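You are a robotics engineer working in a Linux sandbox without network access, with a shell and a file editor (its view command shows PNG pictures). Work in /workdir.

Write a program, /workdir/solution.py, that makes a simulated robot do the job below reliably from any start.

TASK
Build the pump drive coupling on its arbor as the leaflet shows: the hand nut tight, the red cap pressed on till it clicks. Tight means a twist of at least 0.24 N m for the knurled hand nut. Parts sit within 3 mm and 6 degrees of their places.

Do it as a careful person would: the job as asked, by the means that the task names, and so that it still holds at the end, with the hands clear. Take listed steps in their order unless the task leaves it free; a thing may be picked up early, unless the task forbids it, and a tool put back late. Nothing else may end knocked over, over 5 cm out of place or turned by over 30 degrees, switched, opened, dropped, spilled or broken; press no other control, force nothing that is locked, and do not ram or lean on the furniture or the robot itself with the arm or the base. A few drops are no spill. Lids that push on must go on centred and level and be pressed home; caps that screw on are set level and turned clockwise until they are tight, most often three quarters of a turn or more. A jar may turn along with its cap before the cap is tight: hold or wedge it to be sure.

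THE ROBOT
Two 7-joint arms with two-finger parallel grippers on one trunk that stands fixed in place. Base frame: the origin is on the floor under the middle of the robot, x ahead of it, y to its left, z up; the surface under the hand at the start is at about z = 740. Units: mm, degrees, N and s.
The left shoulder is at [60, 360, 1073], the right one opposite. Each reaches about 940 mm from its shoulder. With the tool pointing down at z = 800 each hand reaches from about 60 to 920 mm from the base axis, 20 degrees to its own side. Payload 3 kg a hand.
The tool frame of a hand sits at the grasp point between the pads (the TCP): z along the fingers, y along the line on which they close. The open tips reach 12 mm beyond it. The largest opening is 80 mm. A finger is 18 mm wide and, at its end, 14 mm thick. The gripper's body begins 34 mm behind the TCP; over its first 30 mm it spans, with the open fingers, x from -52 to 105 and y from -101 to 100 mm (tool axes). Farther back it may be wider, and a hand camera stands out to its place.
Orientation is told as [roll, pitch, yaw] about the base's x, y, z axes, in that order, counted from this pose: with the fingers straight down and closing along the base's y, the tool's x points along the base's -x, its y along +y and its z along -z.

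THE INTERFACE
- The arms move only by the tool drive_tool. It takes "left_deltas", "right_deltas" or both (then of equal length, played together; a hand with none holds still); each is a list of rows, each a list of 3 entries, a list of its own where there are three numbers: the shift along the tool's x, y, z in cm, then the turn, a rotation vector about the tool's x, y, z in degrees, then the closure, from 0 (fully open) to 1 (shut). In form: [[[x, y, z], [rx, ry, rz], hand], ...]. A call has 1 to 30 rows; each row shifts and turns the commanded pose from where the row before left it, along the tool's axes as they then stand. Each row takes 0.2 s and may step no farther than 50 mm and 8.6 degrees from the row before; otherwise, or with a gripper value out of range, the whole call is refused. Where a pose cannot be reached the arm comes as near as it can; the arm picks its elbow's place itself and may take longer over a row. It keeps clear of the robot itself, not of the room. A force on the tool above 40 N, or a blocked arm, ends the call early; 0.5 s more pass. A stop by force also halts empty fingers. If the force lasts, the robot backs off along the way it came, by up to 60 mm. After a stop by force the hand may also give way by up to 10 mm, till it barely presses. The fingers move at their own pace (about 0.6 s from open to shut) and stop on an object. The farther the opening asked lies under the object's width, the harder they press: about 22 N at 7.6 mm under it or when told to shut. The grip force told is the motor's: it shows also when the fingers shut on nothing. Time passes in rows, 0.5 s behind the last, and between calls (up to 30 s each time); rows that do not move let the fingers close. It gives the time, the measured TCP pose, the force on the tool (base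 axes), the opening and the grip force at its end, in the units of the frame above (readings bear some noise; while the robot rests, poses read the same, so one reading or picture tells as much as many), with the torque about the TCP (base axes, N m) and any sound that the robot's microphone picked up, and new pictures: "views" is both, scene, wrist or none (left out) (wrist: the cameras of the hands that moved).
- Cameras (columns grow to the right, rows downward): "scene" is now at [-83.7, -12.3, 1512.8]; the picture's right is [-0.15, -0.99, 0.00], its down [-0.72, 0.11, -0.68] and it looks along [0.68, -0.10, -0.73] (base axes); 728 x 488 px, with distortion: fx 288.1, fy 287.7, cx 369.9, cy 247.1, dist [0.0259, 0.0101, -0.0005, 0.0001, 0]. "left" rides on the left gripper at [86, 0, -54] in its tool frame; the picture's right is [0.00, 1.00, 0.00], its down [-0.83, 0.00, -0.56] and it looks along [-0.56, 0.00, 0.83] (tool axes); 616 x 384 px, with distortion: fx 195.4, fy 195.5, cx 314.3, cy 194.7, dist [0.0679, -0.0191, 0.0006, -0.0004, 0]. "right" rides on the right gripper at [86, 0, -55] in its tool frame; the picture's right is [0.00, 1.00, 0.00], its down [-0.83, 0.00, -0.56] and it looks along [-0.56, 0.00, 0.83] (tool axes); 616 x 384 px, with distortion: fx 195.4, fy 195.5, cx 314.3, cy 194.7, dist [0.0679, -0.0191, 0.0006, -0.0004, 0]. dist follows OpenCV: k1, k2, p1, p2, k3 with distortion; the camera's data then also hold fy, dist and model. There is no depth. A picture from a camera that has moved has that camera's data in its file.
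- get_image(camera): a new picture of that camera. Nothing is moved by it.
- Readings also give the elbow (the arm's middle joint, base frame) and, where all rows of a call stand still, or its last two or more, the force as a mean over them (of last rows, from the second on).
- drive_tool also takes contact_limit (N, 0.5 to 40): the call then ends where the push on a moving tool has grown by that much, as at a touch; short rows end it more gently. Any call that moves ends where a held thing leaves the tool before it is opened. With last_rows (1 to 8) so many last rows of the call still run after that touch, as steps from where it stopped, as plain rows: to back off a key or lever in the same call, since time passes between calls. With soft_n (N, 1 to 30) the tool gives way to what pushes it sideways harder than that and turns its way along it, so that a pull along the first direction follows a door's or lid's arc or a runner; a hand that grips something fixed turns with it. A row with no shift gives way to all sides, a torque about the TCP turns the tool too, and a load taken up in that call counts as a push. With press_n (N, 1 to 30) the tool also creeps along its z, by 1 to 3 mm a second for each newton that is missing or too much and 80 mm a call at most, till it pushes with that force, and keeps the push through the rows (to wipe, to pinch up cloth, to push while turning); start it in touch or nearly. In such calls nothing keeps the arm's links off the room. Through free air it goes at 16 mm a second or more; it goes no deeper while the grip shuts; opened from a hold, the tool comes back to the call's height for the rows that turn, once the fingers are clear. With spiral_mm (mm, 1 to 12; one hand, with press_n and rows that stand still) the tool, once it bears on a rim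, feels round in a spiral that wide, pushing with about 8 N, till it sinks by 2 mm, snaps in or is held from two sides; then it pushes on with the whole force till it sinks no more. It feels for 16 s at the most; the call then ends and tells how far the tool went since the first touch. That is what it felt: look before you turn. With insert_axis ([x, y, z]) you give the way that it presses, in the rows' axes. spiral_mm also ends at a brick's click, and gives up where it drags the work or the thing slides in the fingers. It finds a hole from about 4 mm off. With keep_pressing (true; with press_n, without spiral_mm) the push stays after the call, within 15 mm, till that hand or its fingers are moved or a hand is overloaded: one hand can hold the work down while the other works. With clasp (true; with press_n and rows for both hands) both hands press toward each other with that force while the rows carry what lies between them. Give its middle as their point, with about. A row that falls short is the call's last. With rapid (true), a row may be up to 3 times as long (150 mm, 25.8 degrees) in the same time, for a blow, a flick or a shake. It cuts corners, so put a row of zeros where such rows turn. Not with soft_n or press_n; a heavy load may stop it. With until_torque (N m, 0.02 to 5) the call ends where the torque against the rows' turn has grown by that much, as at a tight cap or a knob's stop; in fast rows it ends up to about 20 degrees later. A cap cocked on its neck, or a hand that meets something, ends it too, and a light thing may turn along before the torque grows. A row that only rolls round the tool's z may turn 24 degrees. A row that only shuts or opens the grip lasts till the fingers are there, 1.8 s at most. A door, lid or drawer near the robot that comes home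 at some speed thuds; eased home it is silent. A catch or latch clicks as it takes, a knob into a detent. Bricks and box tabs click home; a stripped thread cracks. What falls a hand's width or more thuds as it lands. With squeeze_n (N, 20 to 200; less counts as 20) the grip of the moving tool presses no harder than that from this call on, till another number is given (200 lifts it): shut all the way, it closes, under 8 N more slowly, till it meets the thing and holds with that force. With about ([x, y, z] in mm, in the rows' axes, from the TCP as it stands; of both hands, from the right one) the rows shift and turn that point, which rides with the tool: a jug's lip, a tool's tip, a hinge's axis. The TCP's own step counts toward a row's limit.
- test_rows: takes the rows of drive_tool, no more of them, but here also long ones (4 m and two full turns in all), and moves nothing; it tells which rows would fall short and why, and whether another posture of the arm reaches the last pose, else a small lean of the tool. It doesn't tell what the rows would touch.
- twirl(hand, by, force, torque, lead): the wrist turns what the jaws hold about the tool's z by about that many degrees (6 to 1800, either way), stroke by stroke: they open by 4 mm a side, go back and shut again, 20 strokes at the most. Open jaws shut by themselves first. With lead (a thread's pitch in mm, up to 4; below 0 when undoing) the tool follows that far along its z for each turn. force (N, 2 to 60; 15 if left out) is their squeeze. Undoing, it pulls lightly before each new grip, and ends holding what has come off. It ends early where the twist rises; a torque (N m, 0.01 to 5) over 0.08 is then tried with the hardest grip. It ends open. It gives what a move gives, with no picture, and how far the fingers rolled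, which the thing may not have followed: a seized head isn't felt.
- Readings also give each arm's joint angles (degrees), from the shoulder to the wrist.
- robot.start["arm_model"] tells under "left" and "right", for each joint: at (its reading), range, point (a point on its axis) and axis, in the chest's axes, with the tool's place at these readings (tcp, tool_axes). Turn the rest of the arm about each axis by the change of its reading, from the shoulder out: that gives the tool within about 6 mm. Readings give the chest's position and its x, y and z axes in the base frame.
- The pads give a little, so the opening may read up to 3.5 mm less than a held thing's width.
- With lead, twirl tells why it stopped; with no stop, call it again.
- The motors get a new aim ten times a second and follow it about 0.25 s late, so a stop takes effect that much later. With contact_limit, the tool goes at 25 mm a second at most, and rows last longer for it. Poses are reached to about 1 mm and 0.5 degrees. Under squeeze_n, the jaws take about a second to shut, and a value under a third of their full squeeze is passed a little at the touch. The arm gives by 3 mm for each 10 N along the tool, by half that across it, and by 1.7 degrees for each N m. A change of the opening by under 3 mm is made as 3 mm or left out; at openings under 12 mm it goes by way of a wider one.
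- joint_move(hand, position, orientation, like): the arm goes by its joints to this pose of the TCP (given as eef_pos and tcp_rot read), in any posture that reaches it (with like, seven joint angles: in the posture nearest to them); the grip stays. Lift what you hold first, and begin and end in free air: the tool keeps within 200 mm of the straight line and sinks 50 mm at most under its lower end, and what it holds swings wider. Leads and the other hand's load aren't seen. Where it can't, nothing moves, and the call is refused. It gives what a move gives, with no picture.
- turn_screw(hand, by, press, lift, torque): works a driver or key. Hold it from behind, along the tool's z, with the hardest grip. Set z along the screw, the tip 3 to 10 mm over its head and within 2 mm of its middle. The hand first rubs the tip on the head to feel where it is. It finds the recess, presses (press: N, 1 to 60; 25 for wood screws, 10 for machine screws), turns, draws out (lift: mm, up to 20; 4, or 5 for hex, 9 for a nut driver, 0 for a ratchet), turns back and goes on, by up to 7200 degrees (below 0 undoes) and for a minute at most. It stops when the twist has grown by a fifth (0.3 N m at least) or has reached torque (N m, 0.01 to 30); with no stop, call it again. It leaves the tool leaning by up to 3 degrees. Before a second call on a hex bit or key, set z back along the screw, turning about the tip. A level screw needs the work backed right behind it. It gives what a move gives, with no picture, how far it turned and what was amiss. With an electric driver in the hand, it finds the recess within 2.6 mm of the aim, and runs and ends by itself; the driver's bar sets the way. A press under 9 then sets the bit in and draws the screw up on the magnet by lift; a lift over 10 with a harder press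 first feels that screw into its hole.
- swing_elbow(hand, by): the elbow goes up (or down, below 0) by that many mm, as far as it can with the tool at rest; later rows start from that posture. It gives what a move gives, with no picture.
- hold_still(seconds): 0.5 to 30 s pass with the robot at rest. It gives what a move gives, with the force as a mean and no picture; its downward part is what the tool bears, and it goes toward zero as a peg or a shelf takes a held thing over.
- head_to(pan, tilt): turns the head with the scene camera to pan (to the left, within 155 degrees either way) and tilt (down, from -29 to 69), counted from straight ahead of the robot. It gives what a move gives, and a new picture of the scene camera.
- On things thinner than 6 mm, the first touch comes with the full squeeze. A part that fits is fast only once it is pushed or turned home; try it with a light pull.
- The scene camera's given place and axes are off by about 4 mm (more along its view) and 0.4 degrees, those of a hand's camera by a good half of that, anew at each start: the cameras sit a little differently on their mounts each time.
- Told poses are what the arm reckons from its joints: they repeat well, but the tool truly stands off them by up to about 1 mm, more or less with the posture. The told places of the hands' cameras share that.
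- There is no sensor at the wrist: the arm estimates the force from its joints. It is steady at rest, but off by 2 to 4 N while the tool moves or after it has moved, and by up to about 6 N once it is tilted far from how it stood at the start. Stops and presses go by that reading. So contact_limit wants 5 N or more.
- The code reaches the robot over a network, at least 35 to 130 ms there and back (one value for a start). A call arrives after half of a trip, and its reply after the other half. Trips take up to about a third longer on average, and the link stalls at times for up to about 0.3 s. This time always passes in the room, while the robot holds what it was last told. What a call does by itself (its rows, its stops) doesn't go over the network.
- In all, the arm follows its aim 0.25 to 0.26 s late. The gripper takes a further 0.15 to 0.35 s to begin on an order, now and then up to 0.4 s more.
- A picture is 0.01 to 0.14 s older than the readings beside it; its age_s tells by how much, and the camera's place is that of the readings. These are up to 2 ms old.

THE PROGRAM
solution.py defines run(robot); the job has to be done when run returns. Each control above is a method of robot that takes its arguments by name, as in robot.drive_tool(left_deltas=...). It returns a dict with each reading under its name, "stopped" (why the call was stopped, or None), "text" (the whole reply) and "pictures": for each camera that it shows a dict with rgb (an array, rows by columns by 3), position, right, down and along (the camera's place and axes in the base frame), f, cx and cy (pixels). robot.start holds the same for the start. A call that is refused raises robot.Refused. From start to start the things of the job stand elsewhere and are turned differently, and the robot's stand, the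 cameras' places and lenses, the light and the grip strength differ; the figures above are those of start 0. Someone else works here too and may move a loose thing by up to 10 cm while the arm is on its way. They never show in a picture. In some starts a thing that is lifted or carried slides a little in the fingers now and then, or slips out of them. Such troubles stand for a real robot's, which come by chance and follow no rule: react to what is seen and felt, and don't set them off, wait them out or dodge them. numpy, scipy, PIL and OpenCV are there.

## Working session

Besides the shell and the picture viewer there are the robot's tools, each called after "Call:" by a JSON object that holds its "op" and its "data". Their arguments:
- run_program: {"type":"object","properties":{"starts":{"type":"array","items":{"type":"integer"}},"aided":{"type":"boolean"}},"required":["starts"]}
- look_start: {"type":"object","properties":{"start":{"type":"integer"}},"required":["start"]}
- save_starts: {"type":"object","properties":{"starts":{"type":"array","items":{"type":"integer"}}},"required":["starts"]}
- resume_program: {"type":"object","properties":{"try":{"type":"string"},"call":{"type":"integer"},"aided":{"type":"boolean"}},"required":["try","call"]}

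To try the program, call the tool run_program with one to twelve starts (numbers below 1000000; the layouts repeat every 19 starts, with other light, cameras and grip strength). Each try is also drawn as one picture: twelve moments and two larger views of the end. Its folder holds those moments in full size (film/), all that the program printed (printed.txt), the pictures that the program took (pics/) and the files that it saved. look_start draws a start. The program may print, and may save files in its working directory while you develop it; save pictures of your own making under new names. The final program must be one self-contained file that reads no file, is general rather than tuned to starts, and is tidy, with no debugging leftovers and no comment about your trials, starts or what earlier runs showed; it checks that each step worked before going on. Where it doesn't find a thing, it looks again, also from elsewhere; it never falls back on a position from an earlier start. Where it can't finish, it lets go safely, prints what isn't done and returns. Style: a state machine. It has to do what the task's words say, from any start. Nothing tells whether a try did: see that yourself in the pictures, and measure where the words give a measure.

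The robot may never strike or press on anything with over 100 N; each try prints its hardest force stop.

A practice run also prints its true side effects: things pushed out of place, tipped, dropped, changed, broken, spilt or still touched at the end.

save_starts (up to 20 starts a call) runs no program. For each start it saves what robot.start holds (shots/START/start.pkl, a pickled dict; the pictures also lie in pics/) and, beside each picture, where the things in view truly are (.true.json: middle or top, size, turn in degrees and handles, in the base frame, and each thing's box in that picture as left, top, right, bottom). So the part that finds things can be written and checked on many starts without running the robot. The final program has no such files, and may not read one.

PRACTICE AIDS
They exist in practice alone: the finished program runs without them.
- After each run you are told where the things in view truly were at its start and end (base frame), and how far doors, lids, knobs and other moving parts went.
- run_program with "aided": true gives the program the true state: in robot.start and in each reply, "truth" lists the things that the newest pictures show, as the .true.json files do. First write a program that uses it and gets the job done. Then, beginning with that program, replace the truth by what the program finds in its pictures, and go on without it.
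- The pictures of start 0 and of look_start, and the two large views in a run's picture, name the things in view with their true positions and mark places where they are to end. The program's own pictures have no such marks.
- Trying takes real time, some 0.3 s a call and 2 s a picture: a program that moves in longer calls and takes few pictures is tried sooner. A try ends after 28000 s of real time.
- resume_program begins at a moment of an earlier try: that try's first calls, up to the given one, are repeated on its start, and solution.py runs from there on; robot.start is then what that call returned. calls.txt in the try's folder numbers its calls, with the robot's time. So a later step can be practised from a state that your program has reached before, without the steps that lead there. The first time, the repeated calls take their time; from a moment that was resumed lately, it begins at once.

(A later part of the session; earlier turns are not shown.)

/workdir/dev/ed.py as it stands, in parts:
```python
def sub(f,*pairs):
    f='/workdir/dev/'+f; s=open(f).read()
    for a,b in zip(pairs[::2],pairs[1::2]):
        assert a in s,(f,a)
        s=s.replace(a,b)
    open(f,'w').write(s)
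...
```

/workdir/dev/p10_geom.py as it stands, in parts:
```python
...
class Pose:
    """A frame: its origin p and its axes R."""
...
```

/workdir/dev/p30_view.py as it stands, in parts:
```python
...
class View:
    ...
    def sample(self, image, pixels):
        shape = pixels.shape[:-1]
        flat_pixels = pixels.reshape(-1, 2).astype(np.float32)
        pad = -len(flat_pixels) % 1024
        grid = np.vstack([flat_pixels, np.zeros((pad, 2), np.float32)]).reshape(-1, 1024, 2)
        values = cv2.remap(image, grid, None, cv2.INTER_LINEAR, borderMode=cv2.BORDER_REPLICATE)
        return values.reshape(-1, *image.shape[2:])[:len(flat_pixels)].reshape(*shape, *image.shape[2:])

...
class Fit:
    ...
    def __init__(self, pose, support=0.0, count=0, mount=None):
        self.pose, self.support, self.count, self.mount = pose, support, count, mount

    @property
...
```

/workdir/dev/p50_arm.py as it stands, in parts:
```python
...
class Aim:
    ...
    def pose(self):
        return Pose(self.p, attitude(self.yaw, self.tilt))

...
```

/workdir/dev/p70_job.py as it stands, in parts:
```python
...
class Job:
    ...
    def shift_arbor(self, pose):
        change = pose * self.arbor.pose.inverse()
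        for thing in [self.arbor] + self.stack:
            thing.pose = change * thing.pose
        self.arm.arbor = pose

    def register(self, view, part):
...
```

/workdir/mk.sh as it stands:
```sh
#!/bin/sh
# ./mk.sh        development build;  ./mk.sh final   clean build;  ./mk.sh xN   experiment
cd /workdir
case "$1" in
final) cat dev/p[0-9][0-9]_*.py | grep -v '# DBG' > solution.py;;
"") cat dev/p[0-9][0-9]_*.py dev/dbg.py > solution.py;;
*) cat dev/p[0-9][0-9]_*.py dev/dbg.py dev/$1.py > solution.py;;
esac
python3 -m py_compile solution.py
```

```bash
cd /workdir; sed -n 331,645p dev/p70*.py; cat dev/dbg.py dev/x6.py
```

```text
                return self.study
            if self.can_go(self.grasp.arm, self.grasp.aim):
                g = self.grasp; note('  grasp', g.arm.name, g.aim.p, g.aim.yaw, g.tilt, 'o', g.opening, 'tip', g.tip, g.along, g.aside, g.back, 'cost', cost, 'q3', g.arm.joints[2])  # DBG
                return self.approach
        if self.tall[0].margin > 3:
            self.tall[0].margin = 3
            return self.choose
        return self.survey

    def approach(self):
        """Looks at the part and its neighbours from above, then at the part from close by."""
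        grasp, part, arm = self.grasp, self.grasp.part, self.arm
        self.attempt("get at the part", 14)
        arm.closure = 0.0
        self.go(grasp.aim.at_height(TRAVEL))
        if not self.undisturbed(arm.look(), part) and self.count("look for what was moved") < 2:
            return self.survey
        if grasp.room(self.bodies(part)) <= 0:
            return self.choose
        arm.closure = 1 - grasp.opening / 80
        self.glide(grasp.aim.raised(35))
        fit = examine([arm.look()], part.kind, part.pose, self.bodies(part))
        note('  close', fit.pose.p - part.pose.p, fit.pose.yaw, fit.support, fit.count, dbg_truth(self, fit.pose))  # DBG
        if fit.support > 0.4:
            part.pose = fit.pose
        elif not (part.studied and self.refutations(part)):
            return self.miss
        return self.grip if grasp.room(self.bodies(part)) > -1 else self.choose

    def undisturbed(self, view, part):
        """Tells whether the part and what stands round it are still there, and fits them anew."""
        for thing in self.loose + self.holders:
            if norm(thing.centre - part.centre) < 240:
                fit = examine([view], thing.kind, thing.pose, self.bodies(thing))
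                note('   nb', thing.kind.name, fit.pose.p - thing.pose.p, round(fit.support, 2), fit.count)  # DBG
                if fit.count >= 12 and thing.support > 0.5 and fit.support < (0.15 if thing.kind is PIN else 0.35):
                    return False
                if fit.count >= 12 and fit.support > 0.7 and thing in self.loose and not thing.studied:
                    thing.pose = fit.pose
        return True

    def grip(self):
        grasp, part, arm = self.grasp, self.grasp.part, self.arm
        arm.move(grasp.aim.raised(25), grasp.aim, step=10, contact_limit=8)
        if norm(arm.pose.p - grasp.aim.p) > 3.5:
            note('  grip short', arm.pose.p - grasp.aim.p, arm.force)  # DBG
            return self.miss
        self.held = centred(arm.pose.inverse() * part.pose, part.kind)
        arm.open_to(0)
        note('  width', arm.width, 'held', self.held.p)  # DBG
        if not self.holding():
            self.held = None
            arm.open_to(grasp.opening)
            return self.miss
        self.loose.remove(part)
        arm.move(arm.aim.raised(20), step=10, free=False)
        return self.carry

    def miss(self):
        """The part wasn't as it seemed: the hand draws back to look again."""
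        self.refuted.append(self.grasp.part)
        self.glide(self.arm.aim.at_height(TRAVEL))
        return self.survey

    def carry(self):
        """Brings the part over its place; where this hold doesn't allow that, it is set down to be taken anew."""
        if not self.holding():
            return self.lost
        options = ranked_puts(self.arm, self.kind, self.held, self.places(), self.bodies())
        for cost, self.put in itertools.islice(options, 25):
            if self.can_go(self.arm, self.put.aim(self.held, self.put.drop)):
                note('  put', self.put.yaw, self.put.aim(self.held).tilt, self.put.drop, 'cost', cost)  # DBG
                self.go(self.put.aim(self.held).at_height(TRAVEL))
                return self.align
        return self.stage

    def stage(self):
        self.attempt("get a hold that suits the place", 3)
        part = self.set_down()
        self.loose.append(part)
        return self.choose

    def set_down(self):
        """Lays the held part on a free spot of the bench, and gives it as it should lie there."""
        arm, kind, bodies = self.arm, self.kind, self.bodies()

        def options():
            for spot in grid(range(400, 600, 30), range(-240, 241, 30), BENCH):
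                room = clearance(spot[None], bodies, 150) - kind.radius
                for yaw in arm.easy_yaw(spot) + 45 * arm.side + np.arange(-180, 181, 45):
                    put = bench_put(kind, self.held, self.grasp.part.lean, spot, yaw)
                    skew = abs(wrap(yaw - heading(spot - arm.shoulder), 180))
                    yield 20 * crowding(room / 5 - 3) + abs(spot[1]) / 40 + skew / 10 + arm.strain(put.aim(self.held)), put

        for _, put in itertools.islice(cheapest_first(options(), lambda put: crowding(
                put_room(arm, kind, self.held, put, bodies))), 25):
            if self.can_go(arm, put.aim(self.held, put.drop)):
                self.go(put.aim(self.held, 30))
                low = put.aim(self.held, put.drop - 0.5)
                break
        else:
            low = arm.aim.at_height(BENCH + finger_depth(arm.aim.tilt))
        note('  set down', low.p, low.yaw, low.tilt)  # DBG
        arm.move(low, step=5, free=False, contact_limit=7)
        part = Thing(kind, arm.pose * self.held, support=0.5)
        self.fallen[kind] = part.centre
        self.let_go()
        return part

    def let_go(self):
        self.arm.open_to(self.kind.grip + 10, rest=1)
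        self.held = None
        self.arm.move(self.arm.aim.raised(40), step=10, rest=2)

    def lost(self):
        self.held, self.fallen[self.kind] = None, self.arm.pose.p
        self.attempt("keep hold of the part", 6)
        self.glide(self.arm.aim.at_height(max(self.arm.aim.p[2], TRAVEL)))
        return self.survey

    def recover(self):
        """Goes on after a move that ended early."""
        if self.held and not self.holding():
            return self.lost
        self.attempt("get through without a touch", 4)
        if self.held:
            return self.carry
        self.park()
        return self.screw if self.nut else self.survey if self.calibrated else self.find_arbor

    # ---- states: putting it on

    def align(self):
        """Holds the part just over its place and measures both in one picture."""
        arm, kind = self.arm, self.kind
        self.attempt("set the part on its place", 10)
        if arm.move(self.put.aim(self.held, min(kind.hover, self.rise() + 8)), step=10, rest=2, contact_limit=8):
            arm.move(arm.aim.raised(12), step=10, rest=2)
        if not self.holding():
            return self.lost
        self.robot.note = dict(kind=kind.name, held=(self.held.p, self.held.R), mount=arm.mount, white=arm.white, world=[(b.kind.name, b.pose.p, b.pose.R) for b in [self.arbor] + self.stack]); self.robot.tag = 'align'  # DBG
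        view = arm.look()
        self.robot.note = dict(mount=arm.mount, white=arm.white); self.robot.tag = ''  # DBG
        self.register(view, Body(kind.solids, arm.pose * self.held))
        fit = find_in_hand(view, kind, self.held, self.bodies())
        note('  inhand', upright(0, 0, 0, arm.aim.yaw).into((arm.pose * fit.pose).p - (arm.pose * self.held).p), rotvec(fit.pose.R @ self.held.R.T)[1], fit.support, fit.count, dbg_truth(self, arm.pose * fit.pose))  # DBG
        if fit.support > 0.4:
            self.held = fit.pose
        host = self.host()
        if host:
            others = self.bodies(host) + [Body(kind.solids, arm.pose * self.held)]
            fit = fit_model([view], host.kind.solids, host.pose, [0.7, 0.7, 0.2, 0, 0, 1], others, (3, 2, 1.5, 1.5))
            note('  host', fit.pose.p - host.pose.p, fit.pose.yaw - host.pose.yaw, fit.support, fit.count)  # DBG
            if fit.support > 0.4:
                host.pose = fit.pose
        self.put.place = self.place()
        if kind.period:
            self.put.yaw += wrap(self.put.place.yaw - (self.put.aim(self.held).pose * self.held).yaw, kind.period)
        if put_room(arm, kind, self.held, self.put, self.bodies()) < -2:
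            return self.carry
        self.glide(self.put.aim(self.held, self.rise()), step=10)
        return self.insert

    def insert(self):
        """Lowers the part, and feels for the way where it meets something."""
        arm, put = self.arm, self.put
        arm.sounds, felt = "", []
        while self.rise() > put.drop + 2.5:
            before = self.rise()
            stopped = arm.move(arm.aim.raised((put.drop or -1.5) - before), step=2.5, free=False, contact_limit=7)
            note('  down', round(self.rise(), 1), bool(stopped), arm.force, (arm.pose * self.held).p[:2] - put.place.p[:2])  # DBG
            if not self.holding():
                return self.lost
            if before - self.rise() < 1.5 and self.rise() > put.drop + 2.5:
                if felt and felt[-1] - self.rise() < 5:
                    return self.align
                felt.append(self.rise())
                arm.press(8, spiral_mm=3)
                note('  spiral', round(self.rise(), 1), arm.force, (arm.pose * self.held).p[:2] - put.place.p[:2])  # DBG
        return self.press_cap if self.kind is CAP else self.release

    def press_cap(self):
        for force in (10, 14):
            if "snap" not in self.arm.sounds:
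                self.arm.press(force)
                note('  press', self.rise(), self.arm.sounds)  # DBG
        self.clicked = "snap" in self.arm.sounds
        return self.release

    def release(self):
        self.let_go()
        return self.inspect

    def seated(self, pose):
        """Fits the present part at this pose or above it, in one picture or, if need be, in more."""
        kind, best = self.kind, Fit(pose)
        slack = np.array([0.7, 0.7, 2, 0, 0, 2 * (kind.period > 0)])
        for look in (lambda: [self.arm.look()], lambda: self.look_about(pose.p)):
            for view in look() if best.support < 0.45 else []:
                before = self.arbor.pose
                self.register(view, Body(kind.solids, pose))
                pose = self.arbor.pose * before.inverse() * pose
                for rise in range(0, int(kind.hover), 4):
                    fit = fit_model([view], kind.solids, pose.raised(rise), slack, self.bodies())
                    fit.support *= (1 if rise == 0 else 0.75) * min(1, fit.count / 12)
                    if fit.support > best.support:
                        best = fit
        note('  inspect', best.pose.p - pose.p, best.pose.yaw - pose.yaw, best.support, best.count, dbg_truth(self, best.pose))  # DBG
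        return best

    def inspect(self):
        """Checks that the part sits where it belongs; one that sits too high is taken again."""
        kind, fit = self.kind, self.seated(self.place())
        if fit.support < 0.3:
            return self.lost
        too_high = fit.pose.p[2] - self.place().p[2]
        if kind is CAP and not self.clicked and too_high < 8:
            return self.push_cap
        if too_high > 3.5:
            self.loose.append(Thing(kind, fit.pose))
            return self.choose
        part = Thing(kind, fit.pose.raised(-too_high), margin=1)
        if kind is NUT:
            self.nut = part
            return self.screw
        self.stack.append(part)
        return self.choose

    def push_cap(self):
        """Presses the cap on with the tips of the shut fingers."""
        arm, top = self.arm, self.place().p + CAP.height * UP
        force = 20 + 7 * self.attempt("make the cap click", 2)
        arm.closure = 1.0
        self.go(Aim(top + 28 * UP, arm.easy_yaw(top)))
        arm.move(arm.aim.raised(-18), step=2.5, free=False, contact_limit=6)
        arm.press(force)
        self.clicked = "snap" in arm.sounds
        note('  push', arm.pose.p - top, arm.force, arm.sounds)  # DBG
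        arm.move(arm.aim.raised(40), step=10)
        arm.open_to(40)
        return self.inspect

    # ---- states: the nut

    def nut_gap(self):
        return self.nut.pose.p[2] - self.arbor.pose.p[2] - NUT_HOME

    def stroke(self, angle, **options):
        """Grips the nut, turns it clockwise and lets go; gives the angle turned."""
        arm, nut = self.arm, self.nut
        start = Aim(nut.pose.p + (NUT.tips[0] + finger_depth(0)) * UP, arm.easy_yaw(nut.pose.p) + angle / 2)
        arm.closure = 1 - (NUT.grip + 14) / 80
        if norm((arm.aim.p - start.p)[:2]) > 5 or abs(arm.aim.tilt) > 3:
            self.go(start.raised(40))
        arm.move(start.at_height(arm.aim.p[2]), start, rest=1)
        arm.open_to(0)
        if not self.holding():
            arm.open_to(NUT.grip + 14)
            raise Stuck("the nut does not sit on its thread")
        room = max(0.0, self.nut_gap())
        arm.move(Aim(start.p - min(room, THREAD_PITCH * angle / 360) * UP, start.yaw - angle), free=False, **options)
        angle = start.yaw - arm.aim.yaw
        note('  stroke', angle, nut.pose.p[2] - BENCH, arm.width, arm.force, arm.torque)  # DBG
        pull = np.clip(0.06 * arm.force, -0.6, 0.6) * [1, 1, 0]
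        nut.pose = nut.pose.shifted(pull - min(room, THREAD_PITCH * angle / 360) * UP)
        arm.open_to(NUT.grip + 14)
        return angle

    def screw(self):
        """Runs the nut down its thread."""
        while self.nut_gap() > 0.1:
            self.stroke(220)
        return self.tighten

    def tighten(self):
        """Turns the nut till it stands against the asked twist, and sees that it is down."""
        self.attempt("tighten the nut", 8)
        self.stroke(150)
        tight = all(self.stroke(60, until_torque=NUT_TWIST) < 40 for _ in range(2))
        self.glide(self.arm.aim.raised(40), step=10)
        fit = self.seated(self.place().raised(NUT_HOME - NUT.seat))
        note('  nut', tight, fit.pose.p - self.arbor.pose.p, fit.support, dbg_truth(self, fit.pose))  # DBG
        if fit.pose.p[2] - self.arbor.pose.p[2] > NUT_HOME + 2.5:
            self.nut.pose = fit.pose
            return self.screw
        if not tight:
            return self.tighten
        self.stack.append(self.nut)
        self.nut = None
        return self.choose

    # ---- the end

    def finish(self):
        self.park()
        print("The coupling is built.")

    def give_up(self, reason):
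        try:
            if self.held and self.holding():
                self.set_down()
            self.park()
        except (Interrupted, self.robot.Refused):
            print("The hand could not be taken clear.")
        if self.kind:
            print(f"Not done: {', '.join(kind.name for kind in ORDER[len(self.stack):])} ({reason}).")


def run(robot):
    robot = Spy(robot)  # DBG
    Job(robot).run()
import pickle,builtins
def log(*a): builtins.print(*a,file=open('log.txt','a'))
np.set_printoptions(precision=2,suppress=True,linewidth=200)
NM={'square-bore drive hub':'drive hub','spacer collar':'collar','drive pin':'pin','coupling bush':'bush','pump-side hub':'pump hub','thrust washer':'washer','knurled hand nut':'nut','thread guard cap':'cap'}
class Spy:
    def __init__(s,r): s._r=r; s.n=0; s.start=r.start; s.Refused=r.Refused; s.last=r.start; s.tag=''; s.note={}; s.seen={}
    def __getattr__(s,k):
        f=getattr(s._r,k)
        def g(**a):
            r=f(**a); s.n+=1
            if k=='get_image':
                pickle.dump(dict(pic=r['pictures'][a['camera']],last={x:y for x,y in s.last.items() if x!='pictures'},truth=r.get('truth'),h=a['camera'],**s.note),open(f"v{s.n:03d}_{a['camera'][0]}_{s.tag}.pkl",'wb'))
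                log(f'   pic {s.n}')
                s.truth=r.get('truth')
                for t in s.truth or []: s.seen[t['name'],tuple(t['centre'])]=t
            elif k=='test_rows':
                if 'every row is in reach' not in r['text']: log('   TEST',r['text'][:150].replace('would fall short',''))
            else:
                s.last=r
                if 'thud' in r['text'] or 'left the tool' in r['text']: s.seen={}; log('   DROP at',r['left_eef_pos'],r['right_eef_pos'])
                extra=[l for l in r['text'].split('\n') if not l.startswith(('left','right','chest','head','time_s','truth','stops so far'))]
                if extra: log(f'   [{s.n}]',' | '.join(extra)[:330].replace('the force on the tool','F').replace("the commanded pose now lies on the row's line, as far along as the tool got",'..'))
            return r
        return g
def show(a,tag=''):
    print(f'[{a.robot.n}]',tag,a.pose.p,'rot',rotvec(a.pose.R@a.aim.pose.R.T),'F',a.force,'T',a.torque,'w',a.width,a.reply[a.name+'_finger_force'])

NM.update({'pin rack':'pin rack','washer stand':'washer stand','coupling leaflet':'leaflet'})
def note(*a):
    log(*[np.round(x,2) if isinstance(x,(float,np.ndarray)) else x for x in a])
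def dbg_truth(job,pose,kind=None):
    kind=kind or job.kind; T=[t for t in getattr(job.robot,'truth',None) or [] if NM.get(t['name'])==kind.name]
    if not T: return ''
    c=pose.out([0,0,kind.height/2]); t=min(T,key=lambda t:norm(t['centre']-c))
    return f"err {np.round(c-t['centre'],1)} tilt {t['tilt']}"+(f" yaw {wrap(pose.yaw-t['yaw']-90,kind.period):.1f}" if kind.period else '')
def dbg_stock(job):
    keep=getattr(job.robot,'truth',None); job.robot.truth=list(job.robot.seen.values())
    for t in job.tall[:1]+job.holders+job.loose: note('   stock',t.kind.name,t.pose.p,round(t.pose.yaw),t.support,dbg_truth(job,t.pose,t.kind))
    for t in job.robot.truth:
        if t['tilt']>5: note('   TILTED',t)
    job.robot.seen={}; job.robot.truth=keep

class DropJob(Job):
    def carry(self):
        if self.holding() and self.count('dropped')==0 and len(self.stack) in DROPS:
            a=self.arm; f=RNG.uniform(0,0.7)
            a.move(a.aim.at_height(TRAVEL))
            end=Aim(self.arbor.pose.p,a.aim.yaw,a.aim.tilt).at_height(TRAVEL); mid=a.aim.toward(end,f); mid.tilt+=RNG.uniform(0,25)*(mid.tilt<30)
            a.move(mid); a.closure=0.0; a.move(mid.toward(end,0.25),step=15,rest=3); log('   DROP (test) at',mid.p)
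            return self.lost
        return Job.carry(self)
def run(robot):
    global RNG,DROPS
    RNG=np.random.default_rng(int(abs(robot.start['left_eef_pos'][0])*10))
    DROPS={0,1,2,4,6,9,10,11,12,13}
    DropJob(Spy(robot)).run()
```

```bash
cd /workdir; grep -n "STATE" runs/026_start1/log.txt | tail -40; tail -60 runs/026_start1/log.txt | cut -c1-220; ls runs/026_start1 | tail -30
```

```text
697:STATE choose pump hub 1184.2
700:STATE approach pump hub 1196.6
708:STATE grip pump hub 1206.3
710:STATE carry pump hub 1211.3
712:STATE align pump hub 1215.4
716:STATE insert pump hub 1219.3
725:STATE release pump hub 1234.9
726:STATE inspect pump hub 1238.0
730:STATE choose washer 1238.0
732:STATE approach washer 1238.0
739:STATE grip washer 1250.6
741:STATE carry washer 1254.8
745:STATE lost washer 1259.9
746:STATE survey washer 1261.0
755:STATE take_stock washer 1287.8
766:STATE choose washer 1287.8
767:STATE study washer 1287.8
773:STATE choose washer 1319.4
775:STATE approach washer 1297.9
782:STATE grip washer 1344.0
784:STATE carry washer 1349.0
786:STATE align washer 1353.3
790:STATE insert washer 1357.6
792:STATE release washer 1361.1
793:STATE inspect washer 1364.3
797:STATE choose washer 1364.3
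798:STATE study washer 1364.3
804:STATE choose washer 1390.4
806:STATE approach washer 1390.4
813:STATE grip washer 1404.7
815:STATE carry washer 1409.4
817:STATE align washer 1412.4
821:STATE insert washer 1416.5
823:STATE release washer 1420.3
824:STATE inspect washer 1423.4
836:STATE choose nut 1447.5
838:STATE approach nut 1336.6
844:STATE miss nut 1460.8
845:STATE survey nut 1463.0
854:STATE take_stock nut 1491.6
  register [ 0.07  0.02 -0.02] 0.98 106
  inspect [-0.3   1.95  9.91] -0.01 0.5 72 err [-0.1  1.6  5.3] tilt 180
STATE choose washer 1364.3
STATE study washer 1364.3
   pic 632
   pic 635
   pic 638
   pic 641
  study [ 0.54 -1.84 -5.46] 0 [-0. -0.  1.] 0.83 err [ 0.5 -0.2 -0.1] tilt 180
STATE choose washer 1390.4
  grasp left [635.42  34.76 845.25] -50.0 0 o 53 tip 1.2 0 0 0 cost 21.44 q3 8.8
STATE approach washer 1390.4
   pic 644
   nb cap [0. 0. 0.] 0.0 0
   nb nut [-0.17  0.21  0.01] 0.77 48
   nb washer [-0.79  0.84  0.  ] 0.77 35
   pic 646
  close [-0.03  0.02  0.01] 0.2 0.9 42 err [ 0.4 -0.2 -0.1] tilt 180
STATE grip washer 1404.7
  width 30.2 held [-0.01  0.   13.64]
STATE carry washer 1409.4
  put -75 0.1 8.0 cost 5.26
STATE align washer 1412.4
   pic 653
  register [ 0.19 -0.08 -0.2 ] 0.99 134
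  inhand [ 0.85  0.21 -0.12] 0.04 0.81 87 err [ 0.5 -1.3 -0.9] tilt 180
STATE insert washer 1416.5
  down 8.0 False [-1.3 -0.1  1.3] [-0.1  -0.24]
STATE release washer 1420.3
STATE inspect washer 1423.4
   pic 658
  register [-0.13 -0.18  0.08] 0.98 146
   pic 661
   pic 664
   pic 667
   pic 670
  register [-0.79  0.14 -0.24] 0.91 177
  register [ 0.8  -0.26  0.19] 0.95 212
  register [0.42 0.13 0.2 ] 0.9 139
  register [-0.54  0.47 -0.14] 0.96 67
  inspect [-0.19  0.06 89.85] 0.56 0.31 48 err [-0.  -0.1 -2.9] tilt 180
STATE choose nut 1447.5
  grasp right [ 493.87 -135.05  755.99] 70.0 0 o 57 tip 4 0 0 0 cost 15.34 q3 15.3
STATE approach nut 1336.6
   pic 674
   nb nut [0. 0. 0.] 0.0 0
   nb washer stand [0. 0. 0.] 0.0 0
   pic 676
  close [0. 0. 0.] 0.0 0.0 0 err [-0.1 -0.1 -0.1] tilt 0
STATE miss nut 1460.8
STATE survey nut 1463.0
   pic 679
   pic 681
   pic 683
   pic 685
   pic 688
   pic 690
   pic 692
   pic 694
STATE take_stock nut 1491.6
v601_r_st.pkl
v604_r_st.pkl
v607_r_st.pkl
v610_r_st.pkl
v615_l_.pkl
v617_l_.pkl
v624_l_align.pkl
v629_l_.pkl
v632_l_st.pkl
v635_l_st.pkl
v638_l_st.pkl
v641_l_st.pkl
v644_l_.pkl
v646_l_.pkl
v653_l_align.pkl
v658_l_.pkl
v661_l_.pkl
v664_l_.pkl
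v667_l_.pkl
v670_l_.pkl
v674_r_.pkl
v676_r_.pkl
v679_r_sv.pkl
v681_r_sv.pkl
v683_r_sv.pkl
v685_r_sv.pkl
v688_l_sv.pkl
v690_l_sv.pkl
v692_l_sv.pkl
v694_l_sv.pkl
```

```bash
cd /workdir; cat dev/pins.py dev/dv.py dev/tl.py dev/ed.py dev/st.py
```

```text
"""collect survey sets with truth -> sets.pkl (lists of files + world)"""
from sv import *
LAY=pickle.load(open('layouts.pkl','rb'))
KS={k.name:k for k in ORDER}; KS.update(rack=RACK,stand=STAND)
def rounds(d):
    fs=sorted(glob.glob(d+'/v*.pkl')); out=[]
    sv=[f for f in fs if f.endswith('_sv.pkl')]
    if not d.split('/')[-1].startswith(('012','013')): out.append(fs[:8])
    out+=[sv[k:k+8] for k in range(0,len(sv)-7,8)]
    return out
def load(d,fs):
    st=int(d.split('start')[1]); T={}; mounts={}
    for f in sorted(glob.glob(d+'/v*.pkl')):
        if len(mounts)==2: break
        if f.endswith('align.pkl') or f.endswith('_sv.pkl'): pass
    ms=[np.array([float(x) for x in l.split('[')[-1].strip(' ]\n').split()]) for l in open(d+'/log.txt') if l.startswith('  calib')] if os.path.exists(d+'/log.txt') else []
    vs=[];white={}
    for f in fs:
        p=pickle.load(open(f,'rb')); h=p['h']; m=ms[(h=='left')==(int(d.split('/')[-1][:3])<20)] if len(ms)==2 else np.zeros(6)
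        v=View(p['pic'],rd(p['last'],h),p['last'][h+'_width'],m,white.get(h)); white[h]=v.white; vs.append(v)
        for t in p['truth'] or []: T[(t['name'],tuple(t['centre']))]=t
    T=list(T.values()); L=LAY[st%19]; tr=lambda n,T=L:[t for t in T if NM.get(t['name'])==n]
    A=np.array(tr('rack')[0]['centre'])-[90,255,10]
    Lf=tr('leaflet')[0]; LP=upright(*Lf['centre'][:2],BENCH,Lf['yaw']+90)*Pose([-90,0,0])
    wall=lambda b,d: Body([Solid((500,2000),-100,1500,(500+d,0))],upright(*A[:2],BENCH,b),12)
    B=[Thing(ARBOR,Pose(A),margin=1),Thing(LEAFLET,LP,margin=12),wall(0,395),wall(-90,625)]; loose=[]
    for t in T:
        k=NM.get(t['name'])
        if k not in KS: continue
        th=Thing(KS[k],upright(*t['centre'][:2],t['foot_top_z'][0],t['yaw']+90)); th.t=t
        if k in('rack','stand') or t['foot_top_z'][0]>760: B.append(th)
        else: loose.append(th)
    return vs,A,B,loose
if __name__=='__main__':
    print(open('../runs/018_start18/log.txt').read()[:900])
import glob,pickle,sys,os,json
sys.path.insert(0,'/workdir/dev')
from mont import mont
for f in sorted(glob.glob('/workdir/dev/p[0-9][0-9]_*.py')): exec(compile(open(f).read(),f,'exec'))
def rd(L,h): return Pose(L[h+'_eef_pos'],Rotation.from_euler('xyz',L[h+'_tcp_rot'],degrees=True).as_matrix()@FINGERS_DOWN)
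def LV(f,h,mount=None):
    d=pickle.load(open(f,'rb')); L=d['last']
    return View(d['pic'],rd(L,h),L[h+'_width'],np.zeros(6) if mount is None else mount)
def over(v,items,size=400,centre=None,half=None,bodies=()):
    px=[v.edge_points(s,p,bodies)[1] for s,p in items]; px=np.vstack(px) if px else np.zeros((0,2))
    if centre is None: 
        centre=(px.max(0)+px.min(0))/2 if len(px) else v.size/2
    if half is None: half=np.ptp(px,axis=0).max()/2+10 if len(px) else 190
    k=size/2/half; M=np.array([[-k,0,size/2+k*centre[0]],[0,-k,size/2+k*centre[1]]])
    im=cv2.warpAffine(v.rgb.astype(np.uint8),M,(size,size),flags=cv2.INTER_CUBIC)
    for q in px@M[:,:2].T+M[:,2]: cv2.circle(im,(int(q[0]*8),int(q[1]*8)),8,(0,255,0),-1,cv2.LINE_AA,3)
    return im
np.set_printoptions(precision=2,suppress=True,linewidth=200)
def note(*a): pass
"""compact timeline: tl.py run [from-state-regex] [max chars]"""
import sys,re
L=open(f'/workdir/runs/{sys.argv[1]}/log.txt').read().split('\n'); out=[]; kind=''
for l in L:
    l=re.sub(r' +',' ',l).replace('[ ','[').replace(' ]',']')
    if l.startswith('STATE'):
        p=l.split(); k=' '.join(p[2:-1]); s=p[1]
        if s=='choose' and out and out[-1].startswith(('insp','nut')) or k!=kind: out.append('\n#'+k)
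        kind=k
        if s in('survey','study','miss','lost','recover','stage','push_cap','find_arbor'): out.append(s.upper())
    elif 'DROP (test)' in l: out.append('DROP')
    elif 'DROP' in l and 'test' not in l: out.append('drop')
    elif 'TILTED' in l:
        t=eval(l.split('TILTED')[1]); s=f"T({t['name'].split()[-1]} {[int(x) for x in t['centre']]} {t['tilt']})"
        if s not in out: out.append(s)
    elif l.startswith(' stock '+kind+' [') and 'err' in l:
        m=re.search(r'\] -?\d+ (\S+) err \[(.*)\] tilt (\d+)',l); e=max(abs(float(x)) for x in m[2].split())
        if e>3.5 or float(m[1])<.6 or m[3]!='0': out.append(f's({m[1]} e{e:.0f} t{m[3]})')
    elif l.startswith(' study'):
        m=re.search(r'\] (\d+) \[(.*?)\] (\S+)( err \[(.*)\] tilt (\d+))?',l); out.append(f'st(l{m[1]} {m[3]} e[{m[5]}] t{m[6]})')
    elif l.startswith(' grasp'):
        p=l.split(']')[1].split(); out.append(f'g({l.split()[1][0]} y{float(p[0]):.0f} t{p[1]} c{float(p[-3]):.0f})')
    elif l.startswith(' close'):
        v=[float(x) for x in re.findall(r'-?\d+\.?\d*',l)]
        if v[4]<.55 or (len(v)>8 and max(map(abs,v[6:9]))>2.8): out.append(f'close({v[4]} e{v[6:9]})')
    elif l.startswith(' put'):
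        p=l.split()
        if abs(float(p[2]))>20: out.append(f'p(t{float(p[2]):.0f})')
    elif l.startswith(' inhand'):
        v=[float(x) for x in re.findall(r'-?\d+\.?\d*',l)]
        if abs(v[0])>4.5 or abs(v[2])>3 or abs(v[3])>2.5 or v[4]<.5 or (len(v)>8 and max(map(abs,v[6:9]))>3.2): out.append('ih('+l[8:]+')')
    elif l.startswith(' spiral'): out.append('sp>'+l.split()[1])
    elif l.startswith(' inspect'):
        v=[float(x) for x in re.findall(r'-?\d+\.?\d*',l)]; out.append('insp'+(f'(z{v[2]} s{v[4]} n{v[5]:.0f} t{v[9:10]})' if abs(v[2])>1.8 or v[4]<.5 else ''))
    elif l.startswith((' nut',' grip short',' set down',' push',' elbow')) : out.append(l.strip()[:60])
    elif 'passed its limit' in l or 'blocked' in l or 'crack' in l or 'TEST' in l: out.append('!!'+l[:90])
s=' '.join(out); print(sys.argv[1],s[:int(sys.argv[2]) if len(sys.argv)>2 else 3000])
def sub(f,*pairs):
    f='/workdir/dev/'+f; s=open(f).read()
    for a,b in zip(pairs[::2],pairs[1::2]):
        assert a in s,(f,a)
        s=s.replace(a,b)
    open(f,'w').write(s)
def between(f,a,b,new):
    f='/workdir/dev/'+f; s=open(f).read(); i=s.index(a); j=s.index(b,i)
    open(f,'w').write(s[:i]+new+s[j:])
"""offline test of study rounds: st.py runglob"""
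from pins import *
import re,time
def studies(d):
    out=[];cur=None
    for l in open(d+'/log.txt'):
        if l.startswith('STATE'):
            cur=None
            if l.split()[1]=='study': cur=(' '.join(l.split()[2:-1]),[]); out.append(cur)
        elif cur and l.startswith('   pic'): cur[1].append(glob.glob(d+'/v%03d_*'%int(l.split()[1]))[0])
    return [o for o in out if o[1]]
def ang(p): return np.degrees(np.arccos(np.clip(p.R[2,2],-1,1)))
if __name__=='__main__':
  for d in sorted(glob.glob('../runs/'+sys.argv[1])):
    for name,fs in studies(d)[:int(sys.argv[2])]:
        vs,A,B,loose=load(d,fs); kind=KS[name]; t0=time.time()
        B=B+loose; mid=np.mean([v.hand.p for v in vs],0)
        tg=min([b for b in B if getattr(b,'kind',0) is kind and hasattr(b,'t')],key=lambda b:norm((b.t['centre']-mid)[:2])-100*(b.t['tilt']>3)); B.remove(tg); c=np.array(tg.t['centre'])
        B=[b for b in B if not hasattr(b,'t') or b.t['tilt']<3]
        rests=[turned(kind,range(0,180,10 if kind is PIN else 15) if lean==90 else [0],lean) for lean in kind.leans]
        r=find(vs,kind,free_spots((c[0]-27,c[0]+33,c[1]-32,c[1]+28),3,B,True),rests,B,5,True)
        print(d[8:],name,len(vs),'true tilt',tg.t['tilt'],[(np.round(kind.middle(x.pose)-c,1).tolist(),round(ang(x.pose)),round(x.support,2),x.count) for x in r[:2]],round(time.time()-t0),flush=True)
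```

```bash
cd /workdir/dev; python3 - <<'E'
from ed import *
sub('p70_job.py','''        for thing in [self.arbor] + self.stack:
            thing.pose = change * thing.pose
        self.arm.arbor = pose
''','''        for thing in self.stack:
            thing.pose = change * thing.pose
        self.arbor.pose = self.arm.arbor = pose
''')
sub('p30_view.py','''        self.pose, self.support, self.count, self.mount = pose, support, count, mount
''','''        self.pose = Pose(pose.p, Rotation.from_matrix(pose.R).as_matrix())
        self.support, self.count, self.mount = support, count, mount
''','''        pad = -len(flat_pixels) % 1024
        grid = np.vstack([flat_pixels, np.zeros((pad, 2), np.float32)]).reshape(-1, 1024, 2)
        values = cv2.remap(image, grid, None, cv2.INTER_LINEAR, borderMode=cv2.BORDER_REPLICATE)
''','''        padded = np.vstack([flat_pixels, np.zeros((1024 - len(flat_pixels) % 1024, 2), np.float32)])
        values = cv2.remap(image, padded.reshape(-1, 1024, 2), None, cv2.INTER_LINEAR, borderMode=cv2.BORDER_REPLICATE)
''')
E
cd ..; ./mk.sh
```

```text
(no output)
```

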